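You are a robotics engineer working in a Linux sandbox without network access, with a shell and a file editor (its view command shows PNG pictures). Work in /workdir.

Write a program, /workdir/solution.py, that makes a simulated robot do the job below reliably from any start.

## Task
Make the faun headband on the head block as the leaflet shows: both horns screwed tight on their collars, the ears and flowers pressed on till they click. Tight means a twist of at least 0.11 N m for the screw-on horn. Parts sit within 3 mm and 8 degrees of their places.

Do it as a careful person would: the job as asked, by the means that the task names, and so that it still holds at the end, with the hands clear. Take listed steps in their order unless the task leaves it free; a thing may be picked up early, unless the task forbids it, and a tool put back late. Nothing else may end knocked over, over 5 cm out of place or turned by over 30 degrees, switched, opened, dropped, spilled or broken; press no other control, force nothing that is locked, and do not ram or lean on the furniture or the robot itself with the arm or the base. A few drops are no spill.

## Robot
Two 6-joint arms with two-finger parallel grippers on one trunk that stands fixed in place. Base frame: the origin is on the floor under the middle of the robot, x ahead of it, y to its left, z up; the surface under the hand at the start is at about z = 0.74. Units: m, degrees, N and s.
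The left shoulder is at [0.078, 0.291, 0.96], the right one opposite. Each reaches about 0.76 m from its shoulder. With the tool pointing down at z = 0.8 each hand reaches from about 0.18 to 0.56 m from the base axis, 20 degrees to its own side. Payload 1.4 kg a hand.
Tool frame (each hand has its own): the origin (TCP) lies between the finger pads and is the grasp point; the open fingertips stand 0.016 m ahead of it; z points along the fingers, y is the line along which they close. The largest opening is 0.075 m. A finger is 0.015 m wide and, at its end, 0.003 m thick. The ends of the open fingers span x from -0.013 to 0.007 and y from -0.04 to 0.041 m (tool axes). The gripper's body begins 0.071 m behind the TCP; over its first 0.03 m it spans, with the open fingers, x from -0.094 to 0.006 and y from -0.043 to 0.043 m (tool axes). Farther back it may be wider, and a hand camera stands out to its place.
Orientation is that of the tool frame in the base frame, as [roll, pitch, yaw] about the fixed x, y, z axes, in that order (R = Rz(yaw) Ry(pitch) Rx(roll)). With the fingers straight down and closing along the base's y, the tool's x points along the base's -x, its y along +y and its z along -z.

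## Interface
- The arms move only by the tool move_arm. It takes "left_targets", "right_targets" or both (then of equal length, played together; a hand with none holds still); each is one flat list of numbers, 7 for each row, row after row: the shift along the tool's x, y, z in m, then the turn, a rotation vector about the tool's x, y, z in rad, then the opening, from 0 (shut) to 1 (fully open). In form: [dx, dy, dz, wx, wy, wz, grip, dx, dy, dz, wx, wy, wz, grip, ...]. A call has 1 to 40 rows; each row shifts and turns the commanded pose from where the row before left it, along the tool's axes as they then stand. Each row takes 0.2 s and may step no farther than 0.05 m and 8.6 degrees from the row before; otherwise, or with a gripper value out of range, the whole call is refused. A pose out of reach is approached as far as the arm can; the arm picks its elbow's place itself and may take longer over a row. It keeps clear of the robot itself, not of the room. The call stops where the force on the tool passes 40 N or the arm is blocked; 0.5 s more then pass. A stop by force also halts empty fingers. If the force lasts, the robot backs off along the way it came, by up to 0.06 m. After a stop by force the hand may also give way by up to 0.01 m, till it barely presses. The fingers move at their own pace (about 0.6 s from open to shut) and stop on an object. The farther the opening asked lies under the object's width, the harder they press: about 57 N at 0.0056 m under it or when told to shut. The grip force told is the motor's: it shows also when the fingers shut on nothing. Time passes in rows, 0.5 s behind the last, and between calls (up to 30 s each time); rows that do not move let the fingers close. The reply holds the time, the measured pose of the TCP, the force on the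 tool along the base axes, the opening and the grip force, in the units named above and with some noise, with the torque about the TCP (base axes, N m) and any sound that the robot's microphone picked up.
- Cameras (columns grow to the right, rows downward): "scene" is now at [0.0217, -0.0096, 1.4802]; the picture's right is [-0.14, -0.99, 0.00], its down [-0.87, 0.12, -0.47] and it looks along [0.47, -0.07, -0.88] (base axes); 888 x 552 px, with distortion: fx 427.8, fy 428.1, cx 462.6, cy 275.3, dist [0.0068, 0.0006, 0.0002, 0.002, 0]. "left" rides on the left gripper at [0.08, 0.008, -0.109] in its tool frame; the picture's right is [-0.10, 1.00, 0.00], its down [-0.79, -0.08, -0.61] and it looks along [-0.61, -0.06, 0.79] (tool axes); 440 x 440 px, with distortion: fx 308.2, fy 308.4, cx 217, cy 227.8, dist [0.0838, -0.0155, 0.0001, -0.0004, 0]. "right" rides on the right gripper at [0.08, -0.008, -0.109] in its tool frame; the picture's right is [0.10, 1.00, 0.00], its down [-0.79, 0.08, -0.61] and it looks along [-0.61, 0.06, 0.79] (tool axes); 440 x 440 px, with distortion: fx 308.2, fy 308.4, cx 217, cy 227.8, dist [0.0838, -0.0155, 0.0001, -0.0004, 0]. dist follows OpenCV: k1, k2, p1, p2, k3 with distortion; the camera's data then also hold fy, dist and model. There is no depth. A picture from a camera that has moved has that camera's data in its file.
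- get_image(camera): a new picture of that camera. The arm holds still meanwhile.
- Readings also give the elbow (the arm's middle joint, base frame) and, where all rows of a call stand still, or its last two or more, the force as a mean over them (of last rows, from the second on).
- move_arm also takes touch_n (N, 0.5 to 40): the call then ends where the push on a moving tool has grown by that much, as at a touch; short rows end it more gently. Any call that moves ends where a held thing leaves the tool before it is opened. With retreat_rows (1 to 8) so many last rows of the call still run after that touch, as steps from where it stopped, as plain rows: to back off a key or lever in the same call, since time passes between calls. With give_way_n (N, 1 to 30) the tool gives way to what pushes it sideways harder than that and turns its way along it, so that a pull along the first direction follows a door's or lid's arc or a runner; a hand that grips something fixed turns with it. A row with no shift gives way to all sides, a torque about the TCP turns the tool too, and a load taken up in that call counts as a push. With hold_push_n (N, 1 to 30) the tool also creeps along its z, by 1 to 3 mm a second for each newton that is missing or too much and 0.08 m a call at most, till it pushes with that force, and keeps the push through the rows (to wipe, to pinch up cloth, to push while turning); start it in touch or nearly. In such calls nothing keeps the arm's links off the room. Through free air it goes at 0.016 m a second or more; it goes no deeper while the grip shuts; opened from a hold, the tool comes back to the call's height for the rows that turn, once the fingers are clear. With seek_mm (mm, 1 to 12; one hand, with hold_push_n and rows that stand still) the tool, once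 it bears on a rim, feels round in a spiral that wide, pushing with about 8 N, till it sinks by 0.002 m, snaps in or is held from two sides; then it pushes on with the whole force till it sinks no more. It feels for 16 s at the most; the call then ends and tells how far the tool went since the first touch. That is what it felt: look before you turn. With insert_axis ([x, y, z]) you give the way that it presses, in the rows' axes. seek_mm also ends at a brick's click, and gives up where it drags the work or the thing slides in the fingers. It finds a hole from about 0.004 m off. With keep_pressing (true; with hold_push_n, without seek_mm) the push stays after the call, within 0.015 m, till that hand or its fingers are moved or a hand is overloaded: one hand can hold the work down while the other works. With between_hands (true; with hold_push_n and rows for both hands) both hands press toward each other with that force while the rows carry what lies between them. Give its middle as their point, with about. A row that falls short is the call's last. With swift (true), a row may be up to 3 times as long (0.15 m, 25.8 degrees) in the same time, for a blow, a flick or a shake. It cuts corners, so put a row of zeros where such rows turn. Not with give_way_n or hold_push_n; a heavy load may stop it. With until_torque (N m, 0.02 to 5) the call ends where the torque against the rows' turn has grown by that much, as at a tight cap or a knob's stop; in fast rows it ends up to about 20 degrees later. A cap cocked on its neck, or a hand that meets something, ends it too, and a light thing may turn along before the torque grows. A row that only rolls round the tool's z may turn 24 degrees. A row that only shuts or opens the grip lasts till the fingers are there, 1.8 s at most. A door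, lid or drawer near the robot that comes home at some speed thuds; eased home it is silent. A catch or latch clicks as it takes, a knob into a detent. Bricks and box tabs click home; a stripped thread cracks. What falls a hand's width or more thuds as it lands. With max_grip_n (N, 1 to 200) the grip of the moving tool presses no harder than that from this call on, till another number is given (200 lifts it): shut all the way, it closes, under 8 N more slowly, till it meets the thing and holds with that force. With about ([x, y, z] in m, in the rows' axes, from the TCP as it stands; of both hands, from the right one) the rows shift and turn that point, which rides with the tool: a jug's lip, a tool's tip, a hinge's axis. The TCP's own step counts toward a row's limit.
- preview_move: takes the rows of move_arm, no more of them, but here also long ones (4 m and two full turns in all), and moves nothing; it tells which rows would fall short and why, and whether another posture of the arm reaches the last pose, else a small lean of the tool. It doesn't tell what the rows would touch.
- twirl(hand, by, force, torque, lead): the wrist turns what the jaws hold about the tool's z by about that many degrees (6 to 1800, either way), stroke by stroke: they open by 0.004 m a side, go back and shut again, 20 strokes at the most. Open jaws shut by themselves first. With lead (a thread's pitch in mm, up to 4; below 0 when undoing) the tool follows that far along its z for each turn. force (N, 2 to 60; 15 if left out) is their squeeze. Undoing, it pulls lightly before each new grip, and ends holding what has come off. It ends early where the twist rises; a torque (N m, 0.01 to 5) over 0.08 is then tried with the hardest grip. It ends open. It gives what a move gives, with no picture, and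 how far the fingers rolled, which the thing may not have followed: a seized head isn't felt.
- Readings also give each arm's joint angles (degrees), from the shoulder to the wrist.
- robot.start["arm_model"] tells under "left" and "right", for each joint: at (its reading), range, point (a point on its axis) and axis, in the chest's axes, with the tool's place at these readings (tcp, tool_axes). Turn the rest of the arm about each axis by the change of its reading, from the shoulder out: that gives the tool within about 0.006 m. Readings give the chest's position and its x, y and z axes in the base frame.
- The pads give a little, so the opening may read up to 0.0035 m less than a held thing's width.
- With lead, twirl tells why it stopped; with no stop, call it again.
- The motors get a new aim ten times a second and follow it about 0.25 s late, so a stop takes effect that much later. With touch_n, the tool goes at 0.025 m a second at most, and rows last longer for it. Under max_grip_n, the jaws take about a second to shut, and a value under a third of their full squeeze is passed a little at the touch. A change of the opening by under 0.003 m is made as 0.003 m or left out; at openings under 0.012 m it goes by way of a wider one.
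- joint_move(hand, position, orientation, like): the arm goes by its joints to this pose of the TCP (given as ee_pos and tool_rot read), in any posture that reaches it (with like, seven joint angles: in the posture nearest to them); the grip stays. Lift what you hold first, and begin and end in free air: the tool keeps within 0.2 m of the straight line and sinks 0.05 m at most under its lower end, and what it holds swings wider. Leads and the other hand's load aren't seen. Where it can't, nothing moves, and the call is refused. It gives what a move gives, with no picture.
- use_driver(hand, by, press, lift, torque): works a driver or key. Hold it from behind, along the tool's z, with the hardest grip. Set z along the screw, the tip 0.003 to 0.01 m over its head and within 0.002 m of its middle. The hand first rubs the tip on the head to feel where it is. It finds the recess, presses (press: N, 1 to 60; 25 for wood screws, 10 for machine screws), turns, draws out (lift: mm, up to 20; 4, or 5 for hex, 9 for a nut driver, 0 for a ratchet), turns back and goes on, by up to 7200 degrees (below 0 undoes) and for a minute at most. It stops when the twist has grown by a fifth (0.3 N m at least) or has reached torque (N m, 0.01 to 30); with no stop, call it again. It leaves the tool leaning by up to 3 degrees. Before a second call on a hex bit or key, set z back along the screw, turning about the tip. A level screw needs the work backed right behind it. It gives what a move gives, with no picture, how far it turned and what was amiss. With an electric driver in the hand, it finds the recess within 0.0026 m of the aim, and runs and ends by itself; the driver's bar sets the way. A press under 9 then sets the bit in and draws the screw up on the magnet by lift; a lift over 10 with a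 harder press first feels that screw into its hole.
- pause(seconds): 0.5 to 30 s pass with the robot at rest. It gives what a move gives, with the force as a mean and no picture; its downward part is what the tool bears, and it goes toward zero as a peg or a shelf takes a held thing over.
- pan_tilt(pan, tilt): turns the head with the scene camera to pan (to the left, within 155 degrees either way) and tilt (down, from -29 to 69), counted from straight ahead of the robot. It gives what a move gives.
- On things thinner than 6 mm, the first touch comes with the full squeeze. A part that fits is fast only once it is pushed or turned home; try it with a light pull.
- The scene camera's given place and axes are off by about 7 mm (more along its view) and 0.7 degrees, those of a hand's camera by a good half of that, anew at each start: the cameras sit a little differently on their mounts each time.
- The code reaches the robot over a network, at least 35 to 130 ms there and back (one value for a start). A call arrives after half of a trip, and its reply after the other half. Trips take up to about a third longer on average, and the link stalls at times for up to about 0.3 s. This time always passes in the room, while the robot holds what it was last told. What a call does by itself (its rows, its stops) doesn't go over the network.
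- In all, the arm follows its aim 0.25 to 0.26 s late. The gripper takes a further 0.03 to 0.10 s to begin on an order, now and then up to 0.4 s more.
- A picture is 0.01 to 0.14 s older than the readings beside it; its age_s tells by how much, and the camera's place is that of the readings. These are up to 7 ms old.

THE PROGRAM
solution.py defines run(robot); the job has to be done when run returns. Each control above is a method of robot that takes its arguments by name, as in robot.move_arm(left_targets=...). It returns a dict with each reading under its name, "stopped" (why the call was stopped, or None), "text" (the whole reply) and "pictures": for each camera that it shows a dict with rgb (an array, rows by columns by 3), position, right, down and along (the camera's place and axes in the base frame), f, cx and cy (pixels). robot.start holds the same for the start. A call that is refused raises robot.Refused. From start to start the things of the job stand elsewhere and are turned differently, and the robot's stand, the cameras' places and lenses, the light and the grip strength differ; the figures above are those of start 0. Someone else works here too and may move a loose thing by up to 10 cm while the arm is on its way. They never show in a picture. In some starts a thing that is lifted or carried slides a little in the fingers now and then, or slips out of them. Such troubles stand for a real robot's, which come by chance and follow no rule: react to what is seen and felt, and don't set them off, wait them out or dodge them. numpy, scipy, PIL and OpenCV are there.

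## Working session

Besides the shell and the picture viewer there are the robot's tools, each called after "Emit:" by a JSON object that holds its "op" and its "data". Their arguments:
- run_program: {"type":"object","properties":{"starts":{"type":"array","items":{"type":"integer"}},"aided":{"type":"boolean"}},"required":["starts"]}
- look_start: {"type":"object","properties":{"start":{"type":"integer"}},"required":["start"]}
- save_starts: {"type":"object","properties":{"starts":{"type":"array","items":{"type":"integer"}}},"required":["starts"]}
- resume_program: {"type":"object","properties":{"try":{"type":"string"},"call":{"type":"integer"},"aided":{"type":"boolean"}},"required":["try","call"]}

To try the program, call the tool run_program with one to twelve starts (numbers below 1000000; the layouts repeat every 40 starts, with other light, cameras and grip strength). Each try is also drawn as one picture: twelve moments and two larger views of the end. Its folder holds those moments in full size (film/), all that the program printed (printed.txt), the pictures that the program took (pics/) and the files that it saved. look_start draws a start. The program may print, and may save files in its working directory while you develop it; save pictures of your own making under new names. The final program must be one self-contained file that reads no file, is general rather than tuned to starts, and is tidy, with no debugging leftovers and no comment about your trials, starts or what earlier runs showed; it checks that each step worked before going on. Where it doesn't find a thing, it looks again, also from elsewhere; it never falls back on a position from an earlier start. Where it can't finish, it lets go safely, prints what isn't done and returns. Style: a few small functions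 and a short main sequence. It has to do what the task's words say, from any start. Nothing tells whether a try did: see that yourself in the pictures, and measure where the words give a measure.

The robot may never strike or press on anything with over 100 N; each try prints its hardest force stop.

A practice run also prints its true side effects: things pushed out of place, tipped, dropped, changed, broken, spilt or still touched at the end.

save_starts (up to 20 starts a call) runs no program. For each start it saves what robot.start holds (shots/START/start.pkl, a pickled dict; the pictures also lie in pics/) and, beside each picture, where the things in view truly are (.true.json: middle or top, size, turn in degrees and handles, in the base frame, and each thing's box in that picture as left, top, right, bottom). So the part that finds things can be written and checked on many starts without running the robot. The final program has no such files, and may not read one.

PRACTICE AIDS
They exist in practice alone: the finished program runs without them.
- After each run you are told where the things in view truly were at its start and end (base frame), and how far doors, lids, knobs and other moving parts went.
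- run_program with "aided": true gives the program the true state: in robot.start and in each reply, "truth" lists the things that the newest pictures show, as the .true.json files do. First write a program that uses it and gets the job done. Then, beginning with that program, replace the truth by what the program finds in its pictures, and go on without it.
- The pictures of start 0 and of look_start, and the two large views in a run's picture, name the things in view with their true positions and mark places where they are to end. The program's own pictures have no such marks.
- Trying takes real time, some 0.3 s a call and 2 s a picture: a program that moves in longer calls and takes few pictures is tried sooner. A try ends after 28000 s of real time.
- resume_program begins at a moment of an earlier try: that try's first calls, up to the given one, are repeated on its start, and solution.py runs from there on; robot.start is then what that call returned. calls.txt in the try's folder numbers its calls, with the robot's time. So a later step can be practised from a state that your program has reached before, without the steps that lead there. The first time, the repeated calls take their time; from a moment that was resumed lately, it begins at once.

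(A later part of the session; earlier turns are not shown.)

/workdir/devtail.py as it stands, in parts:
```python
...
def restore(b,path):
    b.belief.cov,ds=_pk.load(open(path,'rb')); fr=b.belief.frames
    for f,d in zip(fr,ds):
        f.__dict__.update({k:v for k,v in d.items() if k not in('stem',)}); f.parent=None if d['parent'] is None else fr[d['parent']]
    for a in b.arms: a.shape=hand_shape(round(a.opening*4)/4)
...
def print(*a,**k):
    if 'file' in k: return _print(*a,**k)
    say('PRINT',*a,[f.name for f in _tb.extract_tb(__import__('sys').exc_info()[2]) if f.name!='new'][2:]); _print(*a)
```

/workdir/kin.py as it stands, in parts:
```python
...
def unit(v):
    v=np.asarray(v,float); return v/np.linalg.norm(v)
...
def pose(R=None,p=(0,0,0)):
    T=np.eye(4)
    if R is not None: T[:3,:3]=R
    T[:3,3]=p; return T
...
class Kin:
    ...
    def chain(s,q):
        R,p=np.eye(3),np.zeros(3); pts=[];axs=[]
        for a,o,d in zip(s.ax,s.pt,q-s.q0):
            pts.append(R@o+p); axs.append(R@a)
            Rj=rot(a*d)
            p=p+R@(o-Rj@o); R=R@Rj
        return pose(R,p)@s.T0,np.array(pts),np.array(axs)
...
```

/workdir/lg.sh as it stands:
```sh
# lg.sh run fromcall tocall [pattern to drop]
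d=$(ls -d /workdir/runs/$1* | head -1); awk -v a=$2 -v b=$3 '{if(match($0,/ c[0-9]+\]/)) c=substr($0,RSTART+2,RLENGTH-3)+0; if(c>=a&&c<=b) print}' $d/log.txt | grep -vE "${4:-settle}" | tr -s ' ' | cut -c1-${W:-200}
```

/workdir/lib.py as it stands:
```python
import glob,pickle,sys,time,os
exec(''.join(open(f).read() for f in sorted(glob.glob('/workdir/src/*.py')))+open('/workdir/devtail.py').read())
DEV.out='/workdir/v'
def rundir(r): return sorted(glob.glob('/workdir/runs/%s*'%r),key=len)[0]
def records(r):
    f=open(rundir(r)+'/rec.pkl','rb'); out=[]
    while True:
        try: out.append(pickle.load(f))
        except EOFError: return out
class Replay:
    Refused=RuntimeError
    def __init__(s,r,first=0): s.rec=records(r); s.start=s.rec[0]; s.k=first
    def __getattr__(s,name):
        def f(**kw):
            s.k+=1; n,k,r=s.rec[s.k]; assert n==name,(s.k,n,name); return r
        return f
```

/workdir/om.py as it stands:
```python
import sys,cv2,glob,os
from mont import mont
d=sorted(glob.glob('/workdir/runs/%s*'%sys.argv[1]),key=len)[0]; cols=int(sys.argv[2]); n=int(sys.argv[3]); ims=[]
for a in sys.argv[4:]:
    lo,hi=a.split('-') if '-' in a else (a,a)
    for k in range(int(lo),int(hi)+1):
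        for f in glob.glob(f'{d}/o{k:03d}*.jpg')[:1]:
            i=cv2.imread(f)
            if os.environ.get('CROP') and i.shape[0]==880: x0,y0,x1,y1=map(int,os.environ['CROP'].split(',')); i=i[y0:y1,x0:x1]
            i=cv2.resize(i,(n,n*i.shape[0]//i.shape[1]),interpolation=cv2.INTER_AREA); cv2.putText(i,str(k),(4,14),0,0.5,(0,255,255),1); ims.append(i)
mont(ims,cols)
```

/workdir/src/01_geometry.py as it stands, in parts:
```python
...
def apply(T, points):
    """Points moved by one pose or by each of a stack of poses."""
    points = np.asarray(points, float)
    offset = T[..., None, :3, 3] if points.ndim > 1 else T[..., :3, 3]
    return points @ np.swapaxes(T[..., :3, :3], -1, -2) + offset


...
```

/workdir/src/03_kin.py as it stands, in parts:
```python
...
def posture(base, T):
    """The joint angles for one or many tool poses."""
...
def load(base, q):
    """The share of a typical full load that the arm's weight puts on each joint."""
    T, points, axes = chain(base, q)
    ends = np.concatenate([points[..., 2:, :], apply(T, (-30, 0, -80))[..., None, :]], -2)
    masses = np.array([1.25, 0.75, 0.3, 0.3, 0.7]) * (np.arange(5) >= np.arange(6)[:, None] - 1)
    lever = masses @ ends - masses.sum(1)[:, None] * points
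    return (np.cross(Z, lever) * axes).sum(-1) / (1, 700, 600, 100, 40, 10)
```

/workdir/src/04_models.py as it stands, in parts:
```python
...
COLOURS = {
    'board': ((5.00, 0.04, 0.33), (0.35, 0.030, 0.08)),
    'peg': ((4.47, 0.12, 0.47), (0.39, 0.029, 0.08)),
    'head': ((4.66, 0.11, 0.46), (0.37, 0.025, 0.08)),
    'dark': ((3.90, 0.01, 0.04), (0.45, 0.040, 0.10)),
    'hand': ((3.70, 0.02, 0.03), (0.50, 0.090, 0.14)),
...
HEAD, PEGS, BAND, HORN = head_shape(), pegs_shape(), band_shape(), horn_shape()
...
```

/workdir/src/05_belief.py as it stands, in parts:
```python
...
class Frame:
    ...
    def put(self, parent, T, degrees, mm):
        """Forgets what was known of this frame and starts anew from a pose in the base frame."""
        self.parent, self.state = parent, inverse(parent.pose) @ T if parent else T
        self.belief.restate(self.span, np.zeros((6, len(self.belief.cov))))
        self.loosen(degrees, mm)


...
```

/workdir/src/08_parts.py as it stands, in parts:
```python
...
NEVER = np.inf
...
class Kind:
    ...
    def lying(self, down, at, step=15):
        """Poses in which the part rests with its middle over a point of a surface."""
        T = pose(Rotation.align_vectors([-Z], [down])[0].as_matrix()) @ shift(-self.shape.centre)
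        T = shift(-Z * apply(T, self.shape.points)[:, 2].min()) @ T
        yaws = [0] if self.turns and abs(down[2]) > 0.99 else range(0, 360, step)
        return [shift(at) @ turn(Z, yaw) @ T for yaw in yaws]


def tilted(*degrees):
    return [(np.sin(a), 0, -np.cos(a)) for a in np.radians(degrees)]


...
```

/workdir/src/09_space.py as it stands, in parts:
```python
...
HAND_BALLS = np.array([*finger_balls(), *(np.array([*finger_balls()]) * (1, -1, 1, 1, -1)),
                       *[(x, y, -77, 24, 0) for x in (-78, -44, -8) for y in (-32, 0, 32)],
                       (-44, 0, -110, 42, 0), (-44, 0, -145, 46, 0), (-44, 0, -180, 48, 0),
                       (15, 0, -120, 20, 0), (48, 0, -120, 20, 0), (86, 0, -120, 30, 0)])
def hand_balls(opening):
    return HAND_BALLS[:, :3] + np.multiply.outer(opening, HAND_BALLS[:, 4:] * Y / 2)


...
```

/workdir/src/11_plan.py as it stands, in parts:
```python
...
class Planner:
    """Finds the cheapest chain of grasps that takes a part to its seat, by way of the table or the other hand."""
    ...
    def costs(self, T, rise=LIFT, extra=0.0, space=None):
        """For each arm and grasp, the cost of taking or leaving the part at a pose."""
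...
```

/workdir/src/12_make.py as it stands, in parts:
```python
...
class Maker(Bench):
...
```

View /workdir/v/m.png

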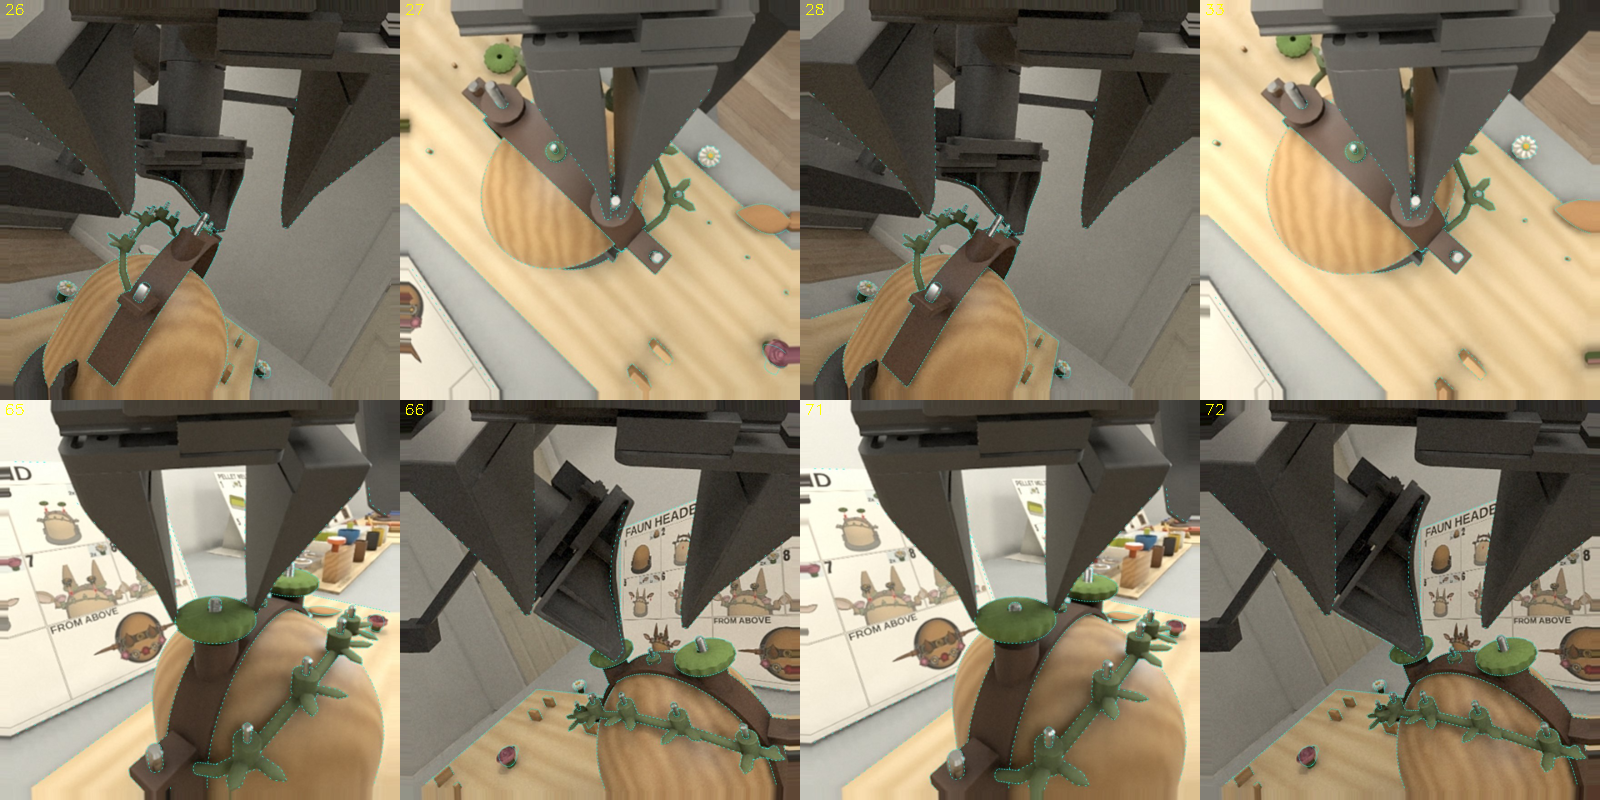

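```bash
cd /workdir && ls shots | head -3; ls shots | wc -l; cat > k1.py <<'E'
from lib import *
class R: Refused=RuntimeError
r=R(); r.start=pickle.load(open('shots/13/start.pkl','rb'))
b=Maker(r); restore(b,'runs/021_start13/ck115.pkl')
L,Rr=b.arms
for a in b.arms:
    print(a.name,np.degrees(a.q),np.degrees(a.read-a.q),a.pose[:3,3],chain(a.base,a.read)[0][:3,3]); print(a.joints.round()); print(a.pose[:3,:3].T)
for key in('q','read'):
    qa,qb=getattr(L,key),getattr(Rr,key)
    def balls(a,q):
        T,j,_=chain(a.base,q); limbs=[j[k]+(j[k+1]-j[k])*s for k,s in ((1,.5),(1,.75),(2,0),(2,.25),(2,.5),(2,.75),(3,0),(3,.6))]
        return np.vstack([apply(T,hand_balls(a.opening)),limbs]),np.r_[HAND_BALLS[:,3],[50]*8]
    (A,ra),(B,rb)=balls(L,qa),balls(Rr,qb)
    D=np.linalg.norm(A[:,None]-B,axis=-1)-ra[:,None]-rb
    for k in np.argsort(D.ravel())[:6]:
        i,j=np.unravel_index(k,D.shape); print(key,D[i,j].round(),i-len(HAND_BALLS),HAND_BALLS[i] if i<len(HAND_BALLS) else '',j-len(HAND_BALLS),HAND_BALLS[j] if j<len(HAND_BALLS) else '')
E
python k1.py
```

```text
0
1
10
40
left [-44.14  45.05  65.77  70.55 -29.77  86.44] [-1.07 -0.07 -0.9  -3.06  1.27 -0.34] [466.78  73.59 918.98] [470.38  54.22 920.78]
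[[  60.  300.  960.]
 [  74.  286.  960.]
 [ 208.  156. 1146.]
 [ 388.  -18. 1115.]
 [ 387.  -17. 1041.]
 [ 387.  -17. 1041.]]
[[ 0.57  0.66  0.5 ]
 [ 0.75 -0.66  0.01]
 [ 0.33  0.37 -0.87]]
right [ 11.75  26.95  85.59  45.63 -55.43 -95.24] [-0.64 -0.16 -0.18 -0.22  2.13 -1.06] [496.11 -94.72 968.45] [ 502.92 -103.69  967.69]
[[  60. -300.  960.]
 [  80. -296.  960.]
 [ 197. -271. 1195.]
 [ 441. -221. 1157.]
 [ 468. -215. 1088.]
 [ 468. -215. 1088.]]
[[ 0.5  -0.47 -0.73]
 [-0.87 -0.23 -0.44]
 [ 0.04  0.85 -0.53]]
q 41.0 -4 [ -44.    0. -180.   48.    0.] -73 [-84.73  13.32 -65.    14.74   1.  ]
q 45.0 7  -73 [-84.73  13.32 -65.    14.74   1.  ]
q 45.0 -4 [ -44.    0. -180.   48.    0.] -13 [-78.  32. -77.  24.   0.]
q 47.0 7  -13 [-78.  32. -77.  24.   0.]
q 48.0 -4 [ -44.    0. -180.   48.    0.] -78 [-63.62  11.24 -49.    12.47   1.  ]
q 50.0 -13 [-78.  32. -77.  24.   0.] -119 [-5.36  1.23 11.    2.    1.  ]
read 40.0 -4 [ -44.    0. -180.   48.    0.] -73 [-84.73  13.32 -65.    14.74   1.  ]
read 45.0 -4 [ -44.    0. -180.   48.    0.] -13 [-78.  32. -77.  24.   0.]
read 46.0 7  -73 [-84.73  13.32 -65.    14.74   1.  ]
read 47.0 -13 [-78.  32. -77.  24.   0.] -110 [-11.79   2.02   3.     2.73   1.  ]
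read 47.0 -13 [-78.  32. -77.  24.   0.] -115 [-8.58  1.63  7.    2.36  1.  ]
read 47.0 -13 [-78.  32. -77.  24.   0.] -105 [-15.81   2.52  -2.     3.18   1.  ]
```

View /workdir/runs/021_start13/film.png

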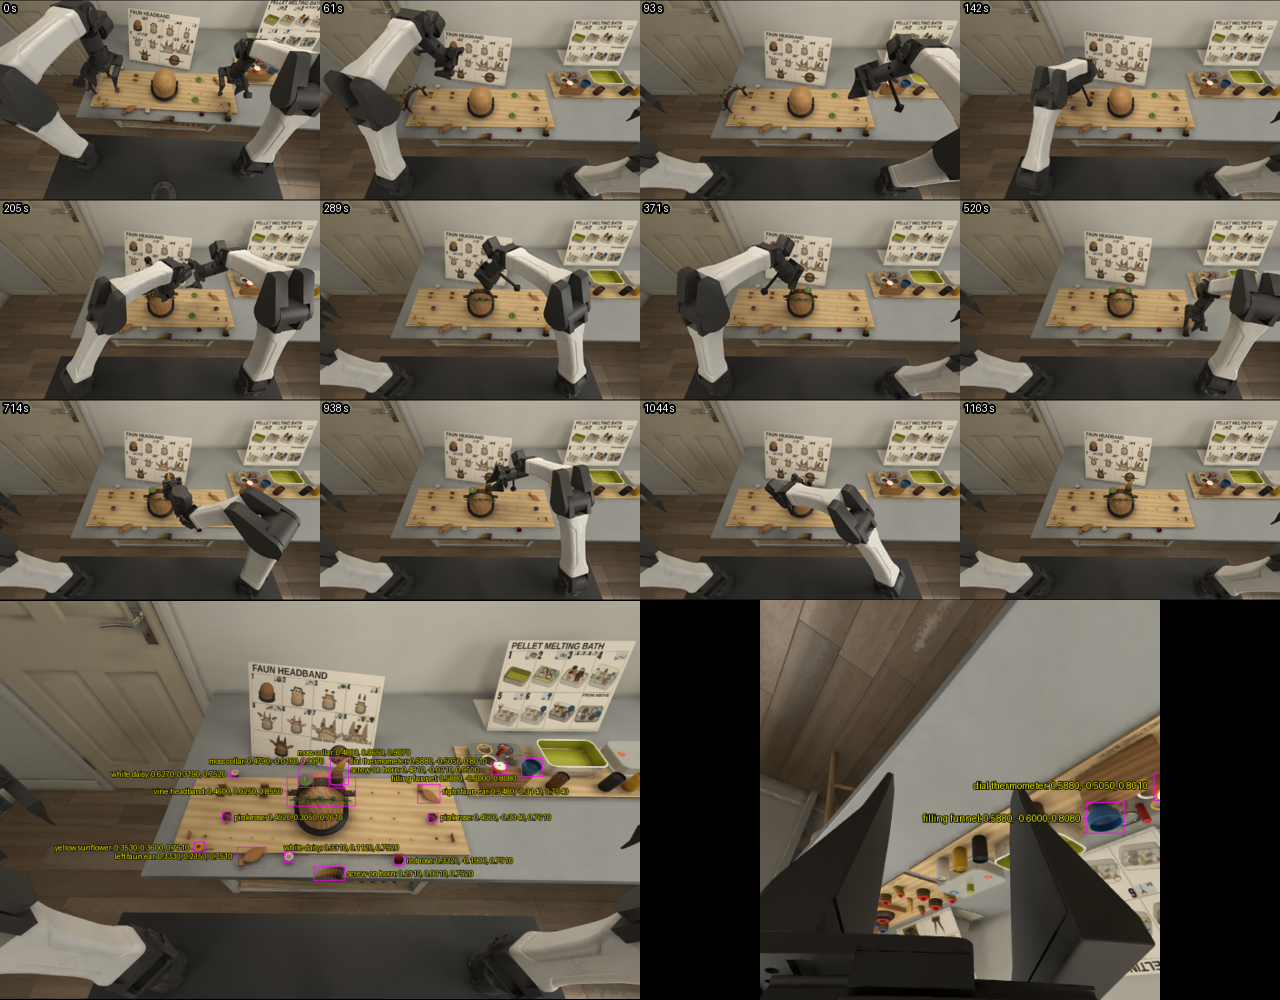

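```bash
cd /workdir && W=200 sh lg.sh 021_start14 123 148 "twist" | cut -c1-140; cat > k2.py <<'E'
from lib import *
class R: Refused=RuntimeError
r=R(); r.start=pickle.load(open('shots/14/start.pkl','rb'))
b=Maker(r); restore(b,'runs/021_start14/ck117.pkl')
p=[p for p in b.parts if p.name=='left collar'][0]
for yaw in range(0,360,30):
    T=p.kind.lying(tilted(25)[0],np.array([255,-249,740.]),30)[yaw//30]; p.put(b.board,T,1,1)
    pl=Planner(b,p); c=pl.costs(p.pose)[0]
    if c.min()<NEVER:
        g=c.argmin(); tool=p.pose@pl.grasps.tools[g]; q=posture(b.arms[0].base,tool); print(yaw,c.min().round(1),pl.grasps.tools[g][:3,2],np.degrees(q).round(),chain(b.arms[0].base,q)[1][2:5].round().tolist(),'cam',apply(tool,(86,0,-120)).round())
E
python k2.py; python om.py 021_start14 3 400 37 38 39 40 41 42
```

```text
[ 285.4 c123] pic53 right fix [ 0.1 0.1 0.2 -0.1 0.2 -0. ] board:0.77 Lcollar:0.67 Rhorn:0.68 Lhorn:0.92 Rdaisy:0.77
[ 285.4 c123] adopt [('left collar', 255.0, -249.0, 750.0, 25)] missing [] top 0.93
[ 285.4 c123] PLAN left collar left w40 [ 0.68 0.18 -0.71] seat -90
[ 306.3 c128] pic54 left fix [ 1.2 0.3 -0.8 8.1 -6.8 9.4] board:0.05 Lcollar:0.78
[ 308.0 c129] TEXT move_arm None ["left hand out of reach, approached as far as the arm can: row 3 (row 3: the arm would meet the robot's bo
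[ 308.8 c131] pic55 left fix [-0.2 0.1 -0.4 2.5 0.9 -2.1] board:0.76 Lcollar:0.91
[ 309.9 c132] TEXT move_arm None ["left hand out of reach, approached as far as the arm can: row 1 (row 1: the arm would meet the robot's bo
[ 311.7 c134] TEXT move_arm None ["left hand out of reach, approached as far as the arm can: row 1 (row 1: the arm would meet the robot's bo
[ 313.3 c136] TEXT move_arm None ["left hand out of reach, approached as far as the arm can: row 1 (row 1: the arm would meet the robot's bo
[ 314.9 c138] TEXT move_arm None ["left hand out of reach, approached as far as the arm can: row 1 (row 1: the arm would meet the robot's bo
[ 316.5 c140] TEXT move_arm None ["left hand out of reach, approached as far as the arm can: row 1 (row 1: the arm would meet the robot's bo
[ 317.3 c141] settle left False 10 [-11.99 -6.97 -12.53] [-0. 1.9 0.7]
[ 320.3 c142] fingers left (0, 30) -> 0.0 10.6
[ 323.6 c144] PRINT left collar: the fingers missed it ['grab', 'pinch']
[ 336.4 c147] pic56 right fix [-0.2 -0. 0. -0.2 0.8 -0.3] board:0.93 Lcollar:0.12 Rpink rose:0.93
60 2.0 [ 0.  0. -1.] [-60.  75.  42.  50.  21. -93.] [[198.0, 61.0, 1026.0], [320.0, -151.0, 967.0], [329.0, -166.0, 895.0]] cam [ 212. -238.  901.]
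90 1.2 [-0.25  0.07 -0.97] [-67.  59.  74.  11.  18.  33.] [[154.0, 74.0, 1098.0], [239.0, -130.0, 976.0], [255.0, -171.0, 916.0]] cam [ 285. -104.  798.]
120 1.1 [-0.22  0.13 -0.97] [-72.  57.  77.   7.  -0.  20.] [[135.0, 70.0, 1102.0], [202.0, -137.0, 974.0], [217.0, -181.0, 916.0]] cam [ 238. -104.  803.]
150 3.4 [ 0.5   0.5  -0.71] [-66.  73.  40.  56.  30. 103.] [[172.0, 51.0, 1036.0], [274.0, -176.0, 995.0], [280.0, -189.0, 923.0]] cam [ 379. -198.  827.]
180 3.1 [ 0.5   0.5  -0.71] [ -60.   64.   68.   25.   23. -103.] [[189.0, 76.0, 1074.0], [299.0, -115.0, 953.0], [313.0, -140.0, 884.0]] cam [ 209. -228.  901.]
210 2.2 [ 0.68  0.18 -0.71] [ -61.   74.   44.   51.   18. -106.] [[192.0, 60.0, 1033.0], [310.0, -154.0, 972.0], [318.0, -167.0, 900.0]] cam [ 217. -262.  903.]
240 1.1 [ 0.75  0.43 -0.5 ] [-71.  57.  78.   5.   4.  24.] [[138.0, 71.0, 1103.0], [208.0, -132.0, 972.0], [223.0, -177.0, 915.0]] cam [ 250. -104.  801.]
270 1.1 [ 0.84  0.22 -0.5 ] [-72.  60.  71.  13.  -2.   7.] [[138.0, 65.0, 1093.0], [208.0, -150.0, 980.0], [222.0, -191.0, 920.0]] cam [ 215. -112.  807.]
```

```bash
cd /workdir && cat runs/021_start1/printed.txt | uniq -c | cut -c1-120; grep -n "missed" runs/021_start1/log.txt | head -2; W=175 sh lg.sh 021_start1 0 2000 "twist" | grep -B32 -A22 "missed" | cut -c1-150
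```

```text
      8 right horn: it is not on its stud
      1 left horn: the fingers missed it
      8 left horn: it is not on its stud
      1 Not finished: the left horn could not be fitted. Still to fit: left horn, left ear, right ear, right pink rose, 
660:[2913.0 c1080] PRINT left horn: the fingers missed it ['carry', 'grab', 'pinch']
[2680.9 c1018] pic216 left fix [ 0. 0.1 0. 0.3 -0.2 -0.2] board:0.92 Lhorn:0.85 Lpink rose:0.91 Ldaisy:0.54 sunflower:0.36
[2680.9 c1018] GRABBED left horn left [ 1.8 -1.6 1.7 0.6 -0.1 0.4]
[2680.9 c1018] PLAN left horn left w32 [ 0.29 0.96 -0.04] air | right w23 [-0.4 0.05 -0.91] air | left w32 [ 0.84 0.48 -0.26] seat 0
[2706.1 c1020] pic217 left fix [ 0.2 -0.1 0. -0.6 -0.8 -0.5] head:0.97 board:0.80 headband:0.87 Rcollar:0.96 Lcollar:0.73 Rhorn:0.92 Lhorn:0.90 Ldaisy
[2713.7 c1023] pic218 right fix [ 0.3 -0.1 0.1 -0.3 -1.6 -0. ] board:0.97 headband:1.00 Lcollar:0.48 Lhorn:0.96 Ldaisy:0.75
[2713.7 c1023] PLAN left horn right w23 [ 0.26 -0. -0.97] table | right w32 [ 0.5 0.5 -0.71] seat 0
[2739.8 c1026] pic219 right fix [ 0.4 -0.3 -0. -1.5 -2. 0.8] board:0.93 headband:0.79 Lcollar:0.81 Lhorn:0.90
[2742.1 c1028] pic220 right fix [ 0.1 -0.1 0. -0.6 -0.9 0.6] board:0.99 Lcollar:0.87 Lhorn:0.99
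[2749.5 c1033] settle right False 5 [-1.4 -1.76 -5.52] [ 3.8 -0.9 1.4]
[2750.6 c1034] fingers right (0, 30) -> 25.2 29.2
[2759.9 c1039] pic221 right fix [ 0.1 -0. -0. 0. -0.3 0. ] board:0.98 headband:0.88 Lcollar:0.57 Lhorn:0.98
[2759.9 c1039] GRABBED left horn right [-2.8 0.4 -1.8 4.8 -1.9 -1.5]
[2759.9 c1039] PLAN left horn right w23 [ 0.26 0.06 -0.96] table | right w32 [ 0.5 0.5 -0.71] seat 0
[2788.6 c1041] pic222 right fix [ 0.3 -0.1 -0.1 -0.1 -1.6 -0.9] head:0.73 board:0.65 headband:0.86 Lhorn:0.81 Rear:0.99
[2799.6 c1047] pic223 right fix [ 0.2 0.1 -0. 1.1 -1.2 -0.7] head:0.93 board:0.81 headband:0.85 Lhorn:0.40 Rear:0.96 Rpink rose:0.97
[2805.3 c1049] pic224 right fix [-0. -0.2 0.1 -1.5 -0.4 -0.4] board:0.90 Lhorn:0.43 Rear:0.89
[2805.3 c1049] adopt [('left horn', 434.0, -236.0, 756.0, 100)] missing [] top 0.64
[2805.3 c1049] PLAN left horn right w23 [-0.1 0.97 -0.24] air | left w32 [ 0.68 -0.68 -0.26] seat 0
[2836.7 c1052] pic225 right fix [-0.3 0.1 -0.1 0.5 1.9 -0.6] board:0.89 Lhorn:0.93 Rear:0.93 Rdaisy:0.87
[2839.2 c1054] pic226 right fix [-0.2 0. 0. 0. 1.1 -0.4] board:0.94 Lhorn:0.75 Rear:0.90
[2846.5 c1059] settle right False 5 [ 0.15 -2.98 -2.78] [ 0.6 -0.3 -0.1]
[2847.7 c1060] fingers right (0, 30) -> 26.4 30.3
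[2849.7 c1062] pic227 right fix [-0.2 0. 0. -0.2 1.3 -0.3] board:0.91 Lhorn:0.88 Rear:0.96 Rdaisy:1.00
[2849.7 c1062] GRABBED left horn right [ 1.3 0.3 4.3 -0.4 3.3 4.2]
[2849.7 c1062] PLAN left horn right w23 [-0.02 0.96 -0.26] air | left w32 [ 0.68 -0.68 -0.26] seat 0
[2879.3 c1064] pic228 right fix [ 0.3 0.1 0. 0.4 -1.8 -0.2] Lcollar:0.65 Lhorn:0.89
[2885.2 c1067] pic229 left fix [-0.1 -0.2 0.1 -0.7 0.9 -0.6] head:0.77 board:0.94 headband:0.84 Rcollar:0.99 Lcollar:0.76 Rhorn:0.62 Lhorn:0.86
[2885.2 c1067] PLAN left horn left w32 [ 0.43 -0.75 -0.5 ] seat 0
[2893.2 c1070] pic230 left fix [-0.2 -0.1 0.1 -0.3 1.1 -0.7] head:0.84 board:0.90 headband:0.86 Lcollar:0.90 Rhorn:0.94 Lhorn:0.86
[2895.9 c1072] pic231 left fix [-0.1 -0. 0. -0.1 0.6 -0.4] head:0.88 board:0.98 headband:0.84 Lcollar:0.91 Rhorn:0.93 Lhorn:0.77
[2903.9 c1077] settle left False 5 [-1.75 0.02 0.31] [ 0.2 0.7 -0.6]
[2909.5 c1078] fingers left (0, 30) -> 38.9 30.1
[2913.0 c1080] PRINT left horn: the fingers missed it ['carry', 'grab', 'pinch']
[2915.0 c1081] PLAN left horn right w23 [-0.04 0.96 -0.26] air | left w32 [ 0.68 -0.68 -0.26] seat 0
[2945.6 c1084] pic232 right fix [-0. 0. -0. 0. 0. -0.] Lhorn:0.77
[2951.3 c1087] pic233 left fix [-0.2 -0.2 -0. -0.5 1. -0.5] head:0.88 board:0.75 headband:0.90 Lcollar:1.00 Lhorn:0.83
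[2951.3 c1087] PLAN left horn left w32 [ 0.84 -0.48 -0.26] seat 0
[2958.7 c1090] pic234 left fix [-0.1 -0.1 0.2 -0.7 0.6 -0.4] head:0.86 board:0.85 headband:0.82 Rcollar:1.00 Lcollar:0.85 Rhorn:0.80 Lhorn:0.76 red ro
[2961.6 c1092] pic235 left fix [-0.1 -0. 0.1 -0.2 0.6 -0.3] head:0.86 board:0.96 headband:0.77 Rcollar:0.95 Lcollar:0.89 Rhorn:0.65 Lhorn:0.78 red ros
[2965.3 c1094] settle left True 2 [ 0.03 0.37 -0.3 ] [-0.8 0.2 0.1]
[2966.9 c1095] fingers left (0, 30) -> 31.7 27.2
[2980.4 c1100] pic236 left fix [-0.2 -0. 0.1 -0.1 1. -0.5] head:0.87 board:0.90 headband:0.84 Rcollar:1.00 Lcollar:0.84 Rhorn:0.69 Lhorn:0.78 red rose
[2980.4 c1100] GRABBED left horn left [-1.1 1. -0.4 0.4 -0.5 0.1]
[2980.4 c1100] PLAN left horn left w32 [ 0.84 -0.47 -0.25] seat 0
[2988.3 c1102] pic237 left fix [-0.2 0.3 0.1 1.1 1.5 0.2] head:0.86 headband:0.76 Rcollar:0.87 Lcollar:0.63 Rhorn:0.67 Lhorn:0.80
[2996.0 c1105] pic238 right fix [ 0.2 0.1 -0.3 0.6 -1.5 0.2] head:0.83 board:0.83 headband:0.93 Rcollar:0.72 Lcollar:1.00 Rhorn:0.78 Lhorn:0.91
[2999.0 c1107] pic239 left fix [-0.1 0.1 0. 0.5 0.4 0. ] head:1.00 headband:0.83 Lcollar:0.83 Rhorn:0.70 Lhorn:0.73
[2999.0 c1108] pic240 right fix [-0. -0. -0. 0. -0. 0.] head:0.91 board:0.93 headband:0.94 Rcollar:0.53 Lcollar:1.00 Rhorn:0.79 Lhorn:0.90
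[2999.0 c1108] off [ 0.5 -0.5 0.5 -1.3 0.4 11.1]
[3002.1 c1109] settle left True 1 [-0.41 0.09 1.02] [-0.4 -0.1 -0.4]
[3002.1 c1110] pic241 left fix [ 0.1 -0. 0. 0. -0.3 -0. ] head:0.51 headband:0.83 Lcollar:0.78 Rhorn:0.69 Lhorn:0.74
[3002.1 c1111] pic242 right fix [-0. -0. -0. 0. -0. 0.] head:0.93 board:0.92 headband:0.93 Rcollar:0.60 Lcollar:1.00 Rhorn:0.81 Lhorn:0.90
[3002.1 c1111] off [ 0.1 -0.5 0.6 0.1 -0.2 10.3]
[3002.1 c1111] settle left True 0 [-0.1 0.19 1.07] [-0.6 -0.1 -0.6]
[3005.6 c1113] pic243 left fix [ 0. 0.1 -0. 0.4 -0.1 -0. ] head:0.82 headband:0.82 Rcollar:0.72 Lcollar:0.85 Rhorn:0.65 Lhorn:0.74
```

```bash
cd /workdir && cat cov.py cov2.py lay.py c1.py | head -90; python - <<'E'
import pickle,numpy as np
np.set_printoptions(precision=2,suppress=True,linewidth=200)
L=pickle.load(open('layouts.pkl','rb'))
print(type(L),list(L)[:3]); v=L[list(L)[0]]; print(type(v), v if not isinstance(v,dict) else list(v))
E
```

```text
from lib import *
L=pickle.load(open('layouts.pkl','rb')); b=Maker(Replay('008'))
def layout(s,k):
    d=L[s]; b.board.state=d['board']; b.leaflet.state=d['leaflet']
    for a in b.arms: a.read=np.radians([55*a.sign,0,90,75,0,0]); a.correct(0*a.state,np.zeros(42))
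    for i,(p,(f,T,seat)) in enumerate(zip(b.parts,d['parts'])):
        p.seat=seat; p.found,p.parent,p.state=(1,p.host,seat) if i<k else (f,b.board,T)
    return b.parts[k]
if __name__=='__main__':
  for s in range(int(sys.argv[1]),int(sys.argv[2])):
    out=[]
    for k in range(13):
        p=layout(s,k)
        if not p.found: continue
        P=Planner(b,p); c=P.costs(p.pose).min(); tag=f'{k}:{p.noun} {(p.centre-b.board.pose[:3,3])[:2].round()} t{angle(p.pose[:3,2],Z):.0f}'
        if c==NEVER: out.append('NOGRASP '+tag); continue
        if len(sys.argv)>3:
            try: legs=P.plan()
            except Trouble: out.append('NOPLAN '+tag); continue
            out.append(''.join(l.where[0] for l in legs))
        if c>8: out.append(f'tight{c:.0f} '+tag)
    print(s,b.board.pose[:2,3].round(),*out,flush=True)
from cov import *
for s in range(int(sys.argv[1]),int(sys.argv[2])):
    for k in range(13):
        p=layout(s,k)
        if not p.found or Planner(b,p).costs(p.pose).min()<NEVER: continue
        t0=time.time(); P=Planner(b,p,p.kind.askew); c=P.costs(p.pose); a,g=np.unravel_index(c.argmin(),c.shape)
        print(s,k,p.noun,(p.centre-b.board.pose[:3,3])[:2].round(),c.shape[1],(c<NEVER).sum(),c.min().round(1),'risk',P.grasps.risks[g].round(1),'w',P.grasps.widths[g],(p.pose@P.grasps.tools[g])[:3,1:3].T.ravel(),f'{time.time()-t0:.0f}s')
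        if c.min()<NEVER: continue
        W={'mounted':b.parts[:k],'loose':b.parts[k:],'leaflet':[b.leaflet],'head':[b.head]+b.parts[:k],'pegs':[b.board]}
        r={n:P.costs(p.pose,space=b.space(p,*b.arms,*w)).min() for n,w in W.items()}
        print('     ',{n:round(c) for n,c in r.items() if c<NEVER})
# layouts.pkl: for each start the board, head, leaflet and the poses of the parts
from h1 import *
try: L=pickle.load(open('layouts.pkl','rb'))
except Exception: L={}
for s in map(int,sys.argv[1:]):
    V=load_views(s); d=[d for d in V if d['cam']=='scene'][0]
    if s<12:
        for p in b.parts: p.found=0
        v=setup(b,d); b.belief.cov*=0; b.find_leaflet(v); F=[Find(sc,KIND[k[1]],T) for k,(T,sc) in FITS.items() if k[0]==s]
    else:
        restore(b,sorted(glob.glob(f'runs/02*_start{s}/ck*.pkl'),key=lambda f:int(f.split('ck')[-1][:-4]))[-1]); F=[Find(.21,p.kind,p.pose) for p in b.parts if p.found]; B=b.board.pose
        for p in b.parts: p.found=0
        for k,ds in groups(V).items():
            views=[setup(b,d).keep(b.solids()) for d in ds[:2]]; kind=KIND[k[0]]
            F+=[f._replace(pose=B@inverse(b.board.pose)@f.pose) for f in best([refine(views,b.board.pose,f) for f in best(guesses(views,kind,ground(b.board.pose,np.array(k[1:])),15+kind.shape.radius/5),8)],1)]
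        b.board.state=B
    b.adopt(F); L[s]=dict(board=b.board.state,leaflet=b.leaflet.state,parts=[(p.found,p.state,p.seat) for p in b.parts]); print(s,[p.name for p in b.parts if not p.found],end=' ')
pickle.dump(L,open('layouts.pkl','wb'))
from h1 import *
import re
for d in sorted(glob.glob(f'runs/{sys.argv[1]}_start*')):
    s=int(d.split('start')[1]); log=open(d+'/log.txt').read(); ck=sorted(glob.glob(d+'/ck*.pkl'),key=lambda f:int(f.split('ck')[-1][:-4]))[-1]; restore(b,ck); V=load_views(s)
    T={(t['name'],*t['centre']) for x in V for t in x['truth'] or [] if 'centre' in t}
    h=[t for t in T if t[0]=='head block'][0]; M=b.board.pose@shift(-1e3*np.r_[h[1:3],.749]); out=[]
    for p in b.parts:
        e=min([np.linalg.norm(apply(M,1e3*np.array(t[1:]))-p.centre) for t in T if t[0]==tname(p)],default=999)
        if not p.found: out.append('MISSING '+p.name)
        elif e>(26 if p.shape is HORN else 6): out.append(f'{p.name} e{e:.0f}')
    print(s,'L',tw(b.leaflet.state)[1:5],*out,'|',re.findall('TROUBLE (.*)',log),'Traceback' in log,sum(x['tag']=='search' for x in V))
<class 'dict'> [0, 1, 2]
<class 'dict'> ['board', 'leaflet', 'parts']
```

```bash
cd /workdir && python - <<'E'
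from lib import *
L=pickle.load(open('layouts.pkl','rb'))
rows=[]
for s,d in L.items():
    for k in (3,4):
        f,T,seat=d['parts'][k]
        if f: 
            dn=-T[2,:3]; rows.append((round(np.degrees(np.arctan2(dn[1],dn[0]))),round(dn[2],2),s))
print(sorted(rows))
h=ConvexHull(HORN.points); com=np.array([2.6,0,21.])
# support height over directions
for az in range(0,181,10):
    best_=min(((HORN.points@unit([np.cos(np.radians(az)),np.sin(np.radians(az)),z])).max()-com@unit([np.cos(np.radians(az)),np.sin(np.radians(az)),z]),z) for z in np.arange(-.3,.6,.01))
    print(az,np.round(best_,2),end='; ')
import collections
acc=collections.defaultdict(list)
for f in glob.glob('runs/021_start*/tones.pkl'):
    F=open(f,'rb')
    while True:
        try: cam,g=pickle.load(F)
        except Exception: break
        for c,px in g.items(): acc[c].append(px)
print()
for c,v in acc.items():
    v=np.vstack(v); lo,md,hi=np.percentile(v,[10,50,90],axis=0); print(c,len(v),md,(hi-lo)/2.56,COLOURS[c])
E
```

```text
[(-110, np.float64(0.12), 22), (-107, np.float64(0.22), 20), (-85, np.float64(0.15), 13), (-76, np.float64(0.11), 8), (-74, np.float64(0.11), 15), (-55, np.float64(-0.2), 6), (32, np.float64(-0.21), 1), (44, np.float64(-0.17), 4), (66, np.float64(0.07), 10), (67, np.float64(0.06), 23), (71, np.float64(0.08), 18), (72, np.float64(0.1), 5), (74, np.float64(-0.14), 0), (74, np.float64(0.1), 17), (74, np.float64(0.1), 19), (75, np.float64(0.11), 4), (75, np.float64(0.12), 20), (76, np.float64(0.11), 9), (76, np.float64(0.12), 14), (77, np.float64(0.12), 11), (78, np.float64(0.11), 15), (79, np.float64(-0.17), 3), (79, np.float64(0.1), 22), (79, np.float64(0.13), 2), (79, np.float64(0.13), 21), (80, np.float64(0.14), 14), (81, np.float64(-0.18), 12), (82, np.float64(0.14), 7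), (84, np.float64(0.13), 6), (96, np.float64(0.17), 5), (99, np.float64(0.44), 11), (100, np.float64(0.2), 21), (100, np.float64(0.25), 23), (101, np.float64(0.21), 19), (101, np.float64(0.22), 7), (103, np.float64(0.2), 17), (104, np.float64(0.23), 2), (105, np.float64(0.19), 1), (105, np.float64(0.23), 16), (106, np.float64(0.23), 0), (109, np.float64(0.25), 8), (109, np.float64(0.26), 3), (110, np.float64(0.25), 10), (113, np.float64(0.23), 12), (115, np.float64(0.26), 9), (116, np.float64(0.29), 18), (140, np.float64(0.08), 16), (156, np.float64(0.18), 13)]
0 [17.45 -0.15]
10 [17.24 -0.14]
20 [17.23 -0.13]
30 [16.77 -0.1 ]
40 [16.34 -0.06]
50 [15.8  -0.02]
60 [15.07  0.03]
70 [14.38  0.09]
80 [14.29  0.13]
90 [14.69  0.18]
100 [14.89  0.21]
110 [15.17  0.25]
120 [15.41  0.28]
130 [15.54  0.32]
140 [15.8   0.34]
150 [15.8   0.37]
160 [16.03  0.38]
170 [15.93  0.39]
180 [16.09  0.4 ]

dark 9640 [3.94 0.03 0.12] [0.31 0.04 0.15] ((3.9, 0.01, 0.04), (0.45, 0.04, 0.1))
head 25680 [4.72 0.12 0.44] [0.26 0.02 0.07] ((4.66, 0.11, 0.46), (0.37, 0.025, 0.08))
board 18120 [5.   0.04 0.33] [0.12 0.01 0.03] ((5.0, 0.04, 0.33), (0.35, 0.03, 0.08))
peg 15880 [4.49 0.12 0.47] [0.3  0.03 0.07] ((4.47, 0.12, 0.47), (0.39, 0.029, 0.08))
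steel 24520 [4.71 0.   0.1 ] [0.55 0.05 0.09] ((4.6, 0.0, 0.12), (0.5, 0.05, 0.1))
brown 24520 [4.06 0.17 0.21] [0.36 0.04 0.07] ((3.84, 0.18, 0.24), (0.42, 0.043, 0.08))
green 26080 [ 4.09 -0.25  0.45] [0.36 0.07 0.08] ((3.8, -0.28, 0.53), (0.55, 0.125, 0.14))
pink 2280 [ 4.2   0.6  -0.08] [0.36 0.08 0.07] ((4.14, 0.59, -0.08), (0.45, 0.12, 0.09))
gold 1160 [ 4.69 -0.11  1.04] [0.15 0.04 0.15] ((4.75, -0.07, 0.88), (0.38, 0.075, 0.27))
white 1880 [5.07 0.01 0.12] [0.25 0.01 0.04] ((5.25, 0.01, 0.12), (0.32, 0.025, 0.07))
moss 22600 [ 3.99 -0.41  0.67] [0.34 0.07 0.1 ] ((4.45, -0.46, 0.67), (0.4, 0.08, 0.1))
root 16520 [3.85 0.13 0.22] [0.38 0.05 0.11] ((4.06, 0.14, 0.28), (0.38, 0.049, 0.12))
horn 16680 [3.98 0.07 0.44] [0.49 0.03 0.16] ((4.4, 0.06, 0.53), (0.32, 0.029, 0.12))
tip 16560 [4.34 0.04 0.49] [0.49 0.03 0.18] ((4.6, 0.01, 0.66), (0.38, 0.032, 0.11))
ear 3520 [4.63 0.18 0.48] [0.18 0.02 0.03] ((4.57, 0.18, 0.48), (0.31, 0.02, 0.05))
red 1080 [3.7  0.97 0.11] [0.43 0.23 0.12] ((3.5, 1.0, 0.1), (0.45, 0.26, 0.1))
yellow 520 [ 4.57 -0.19  1.13] [0.14 0.06 0.15] ((4.5, -0.2, 1.17), (0.38, 0.09, 0.23))
```

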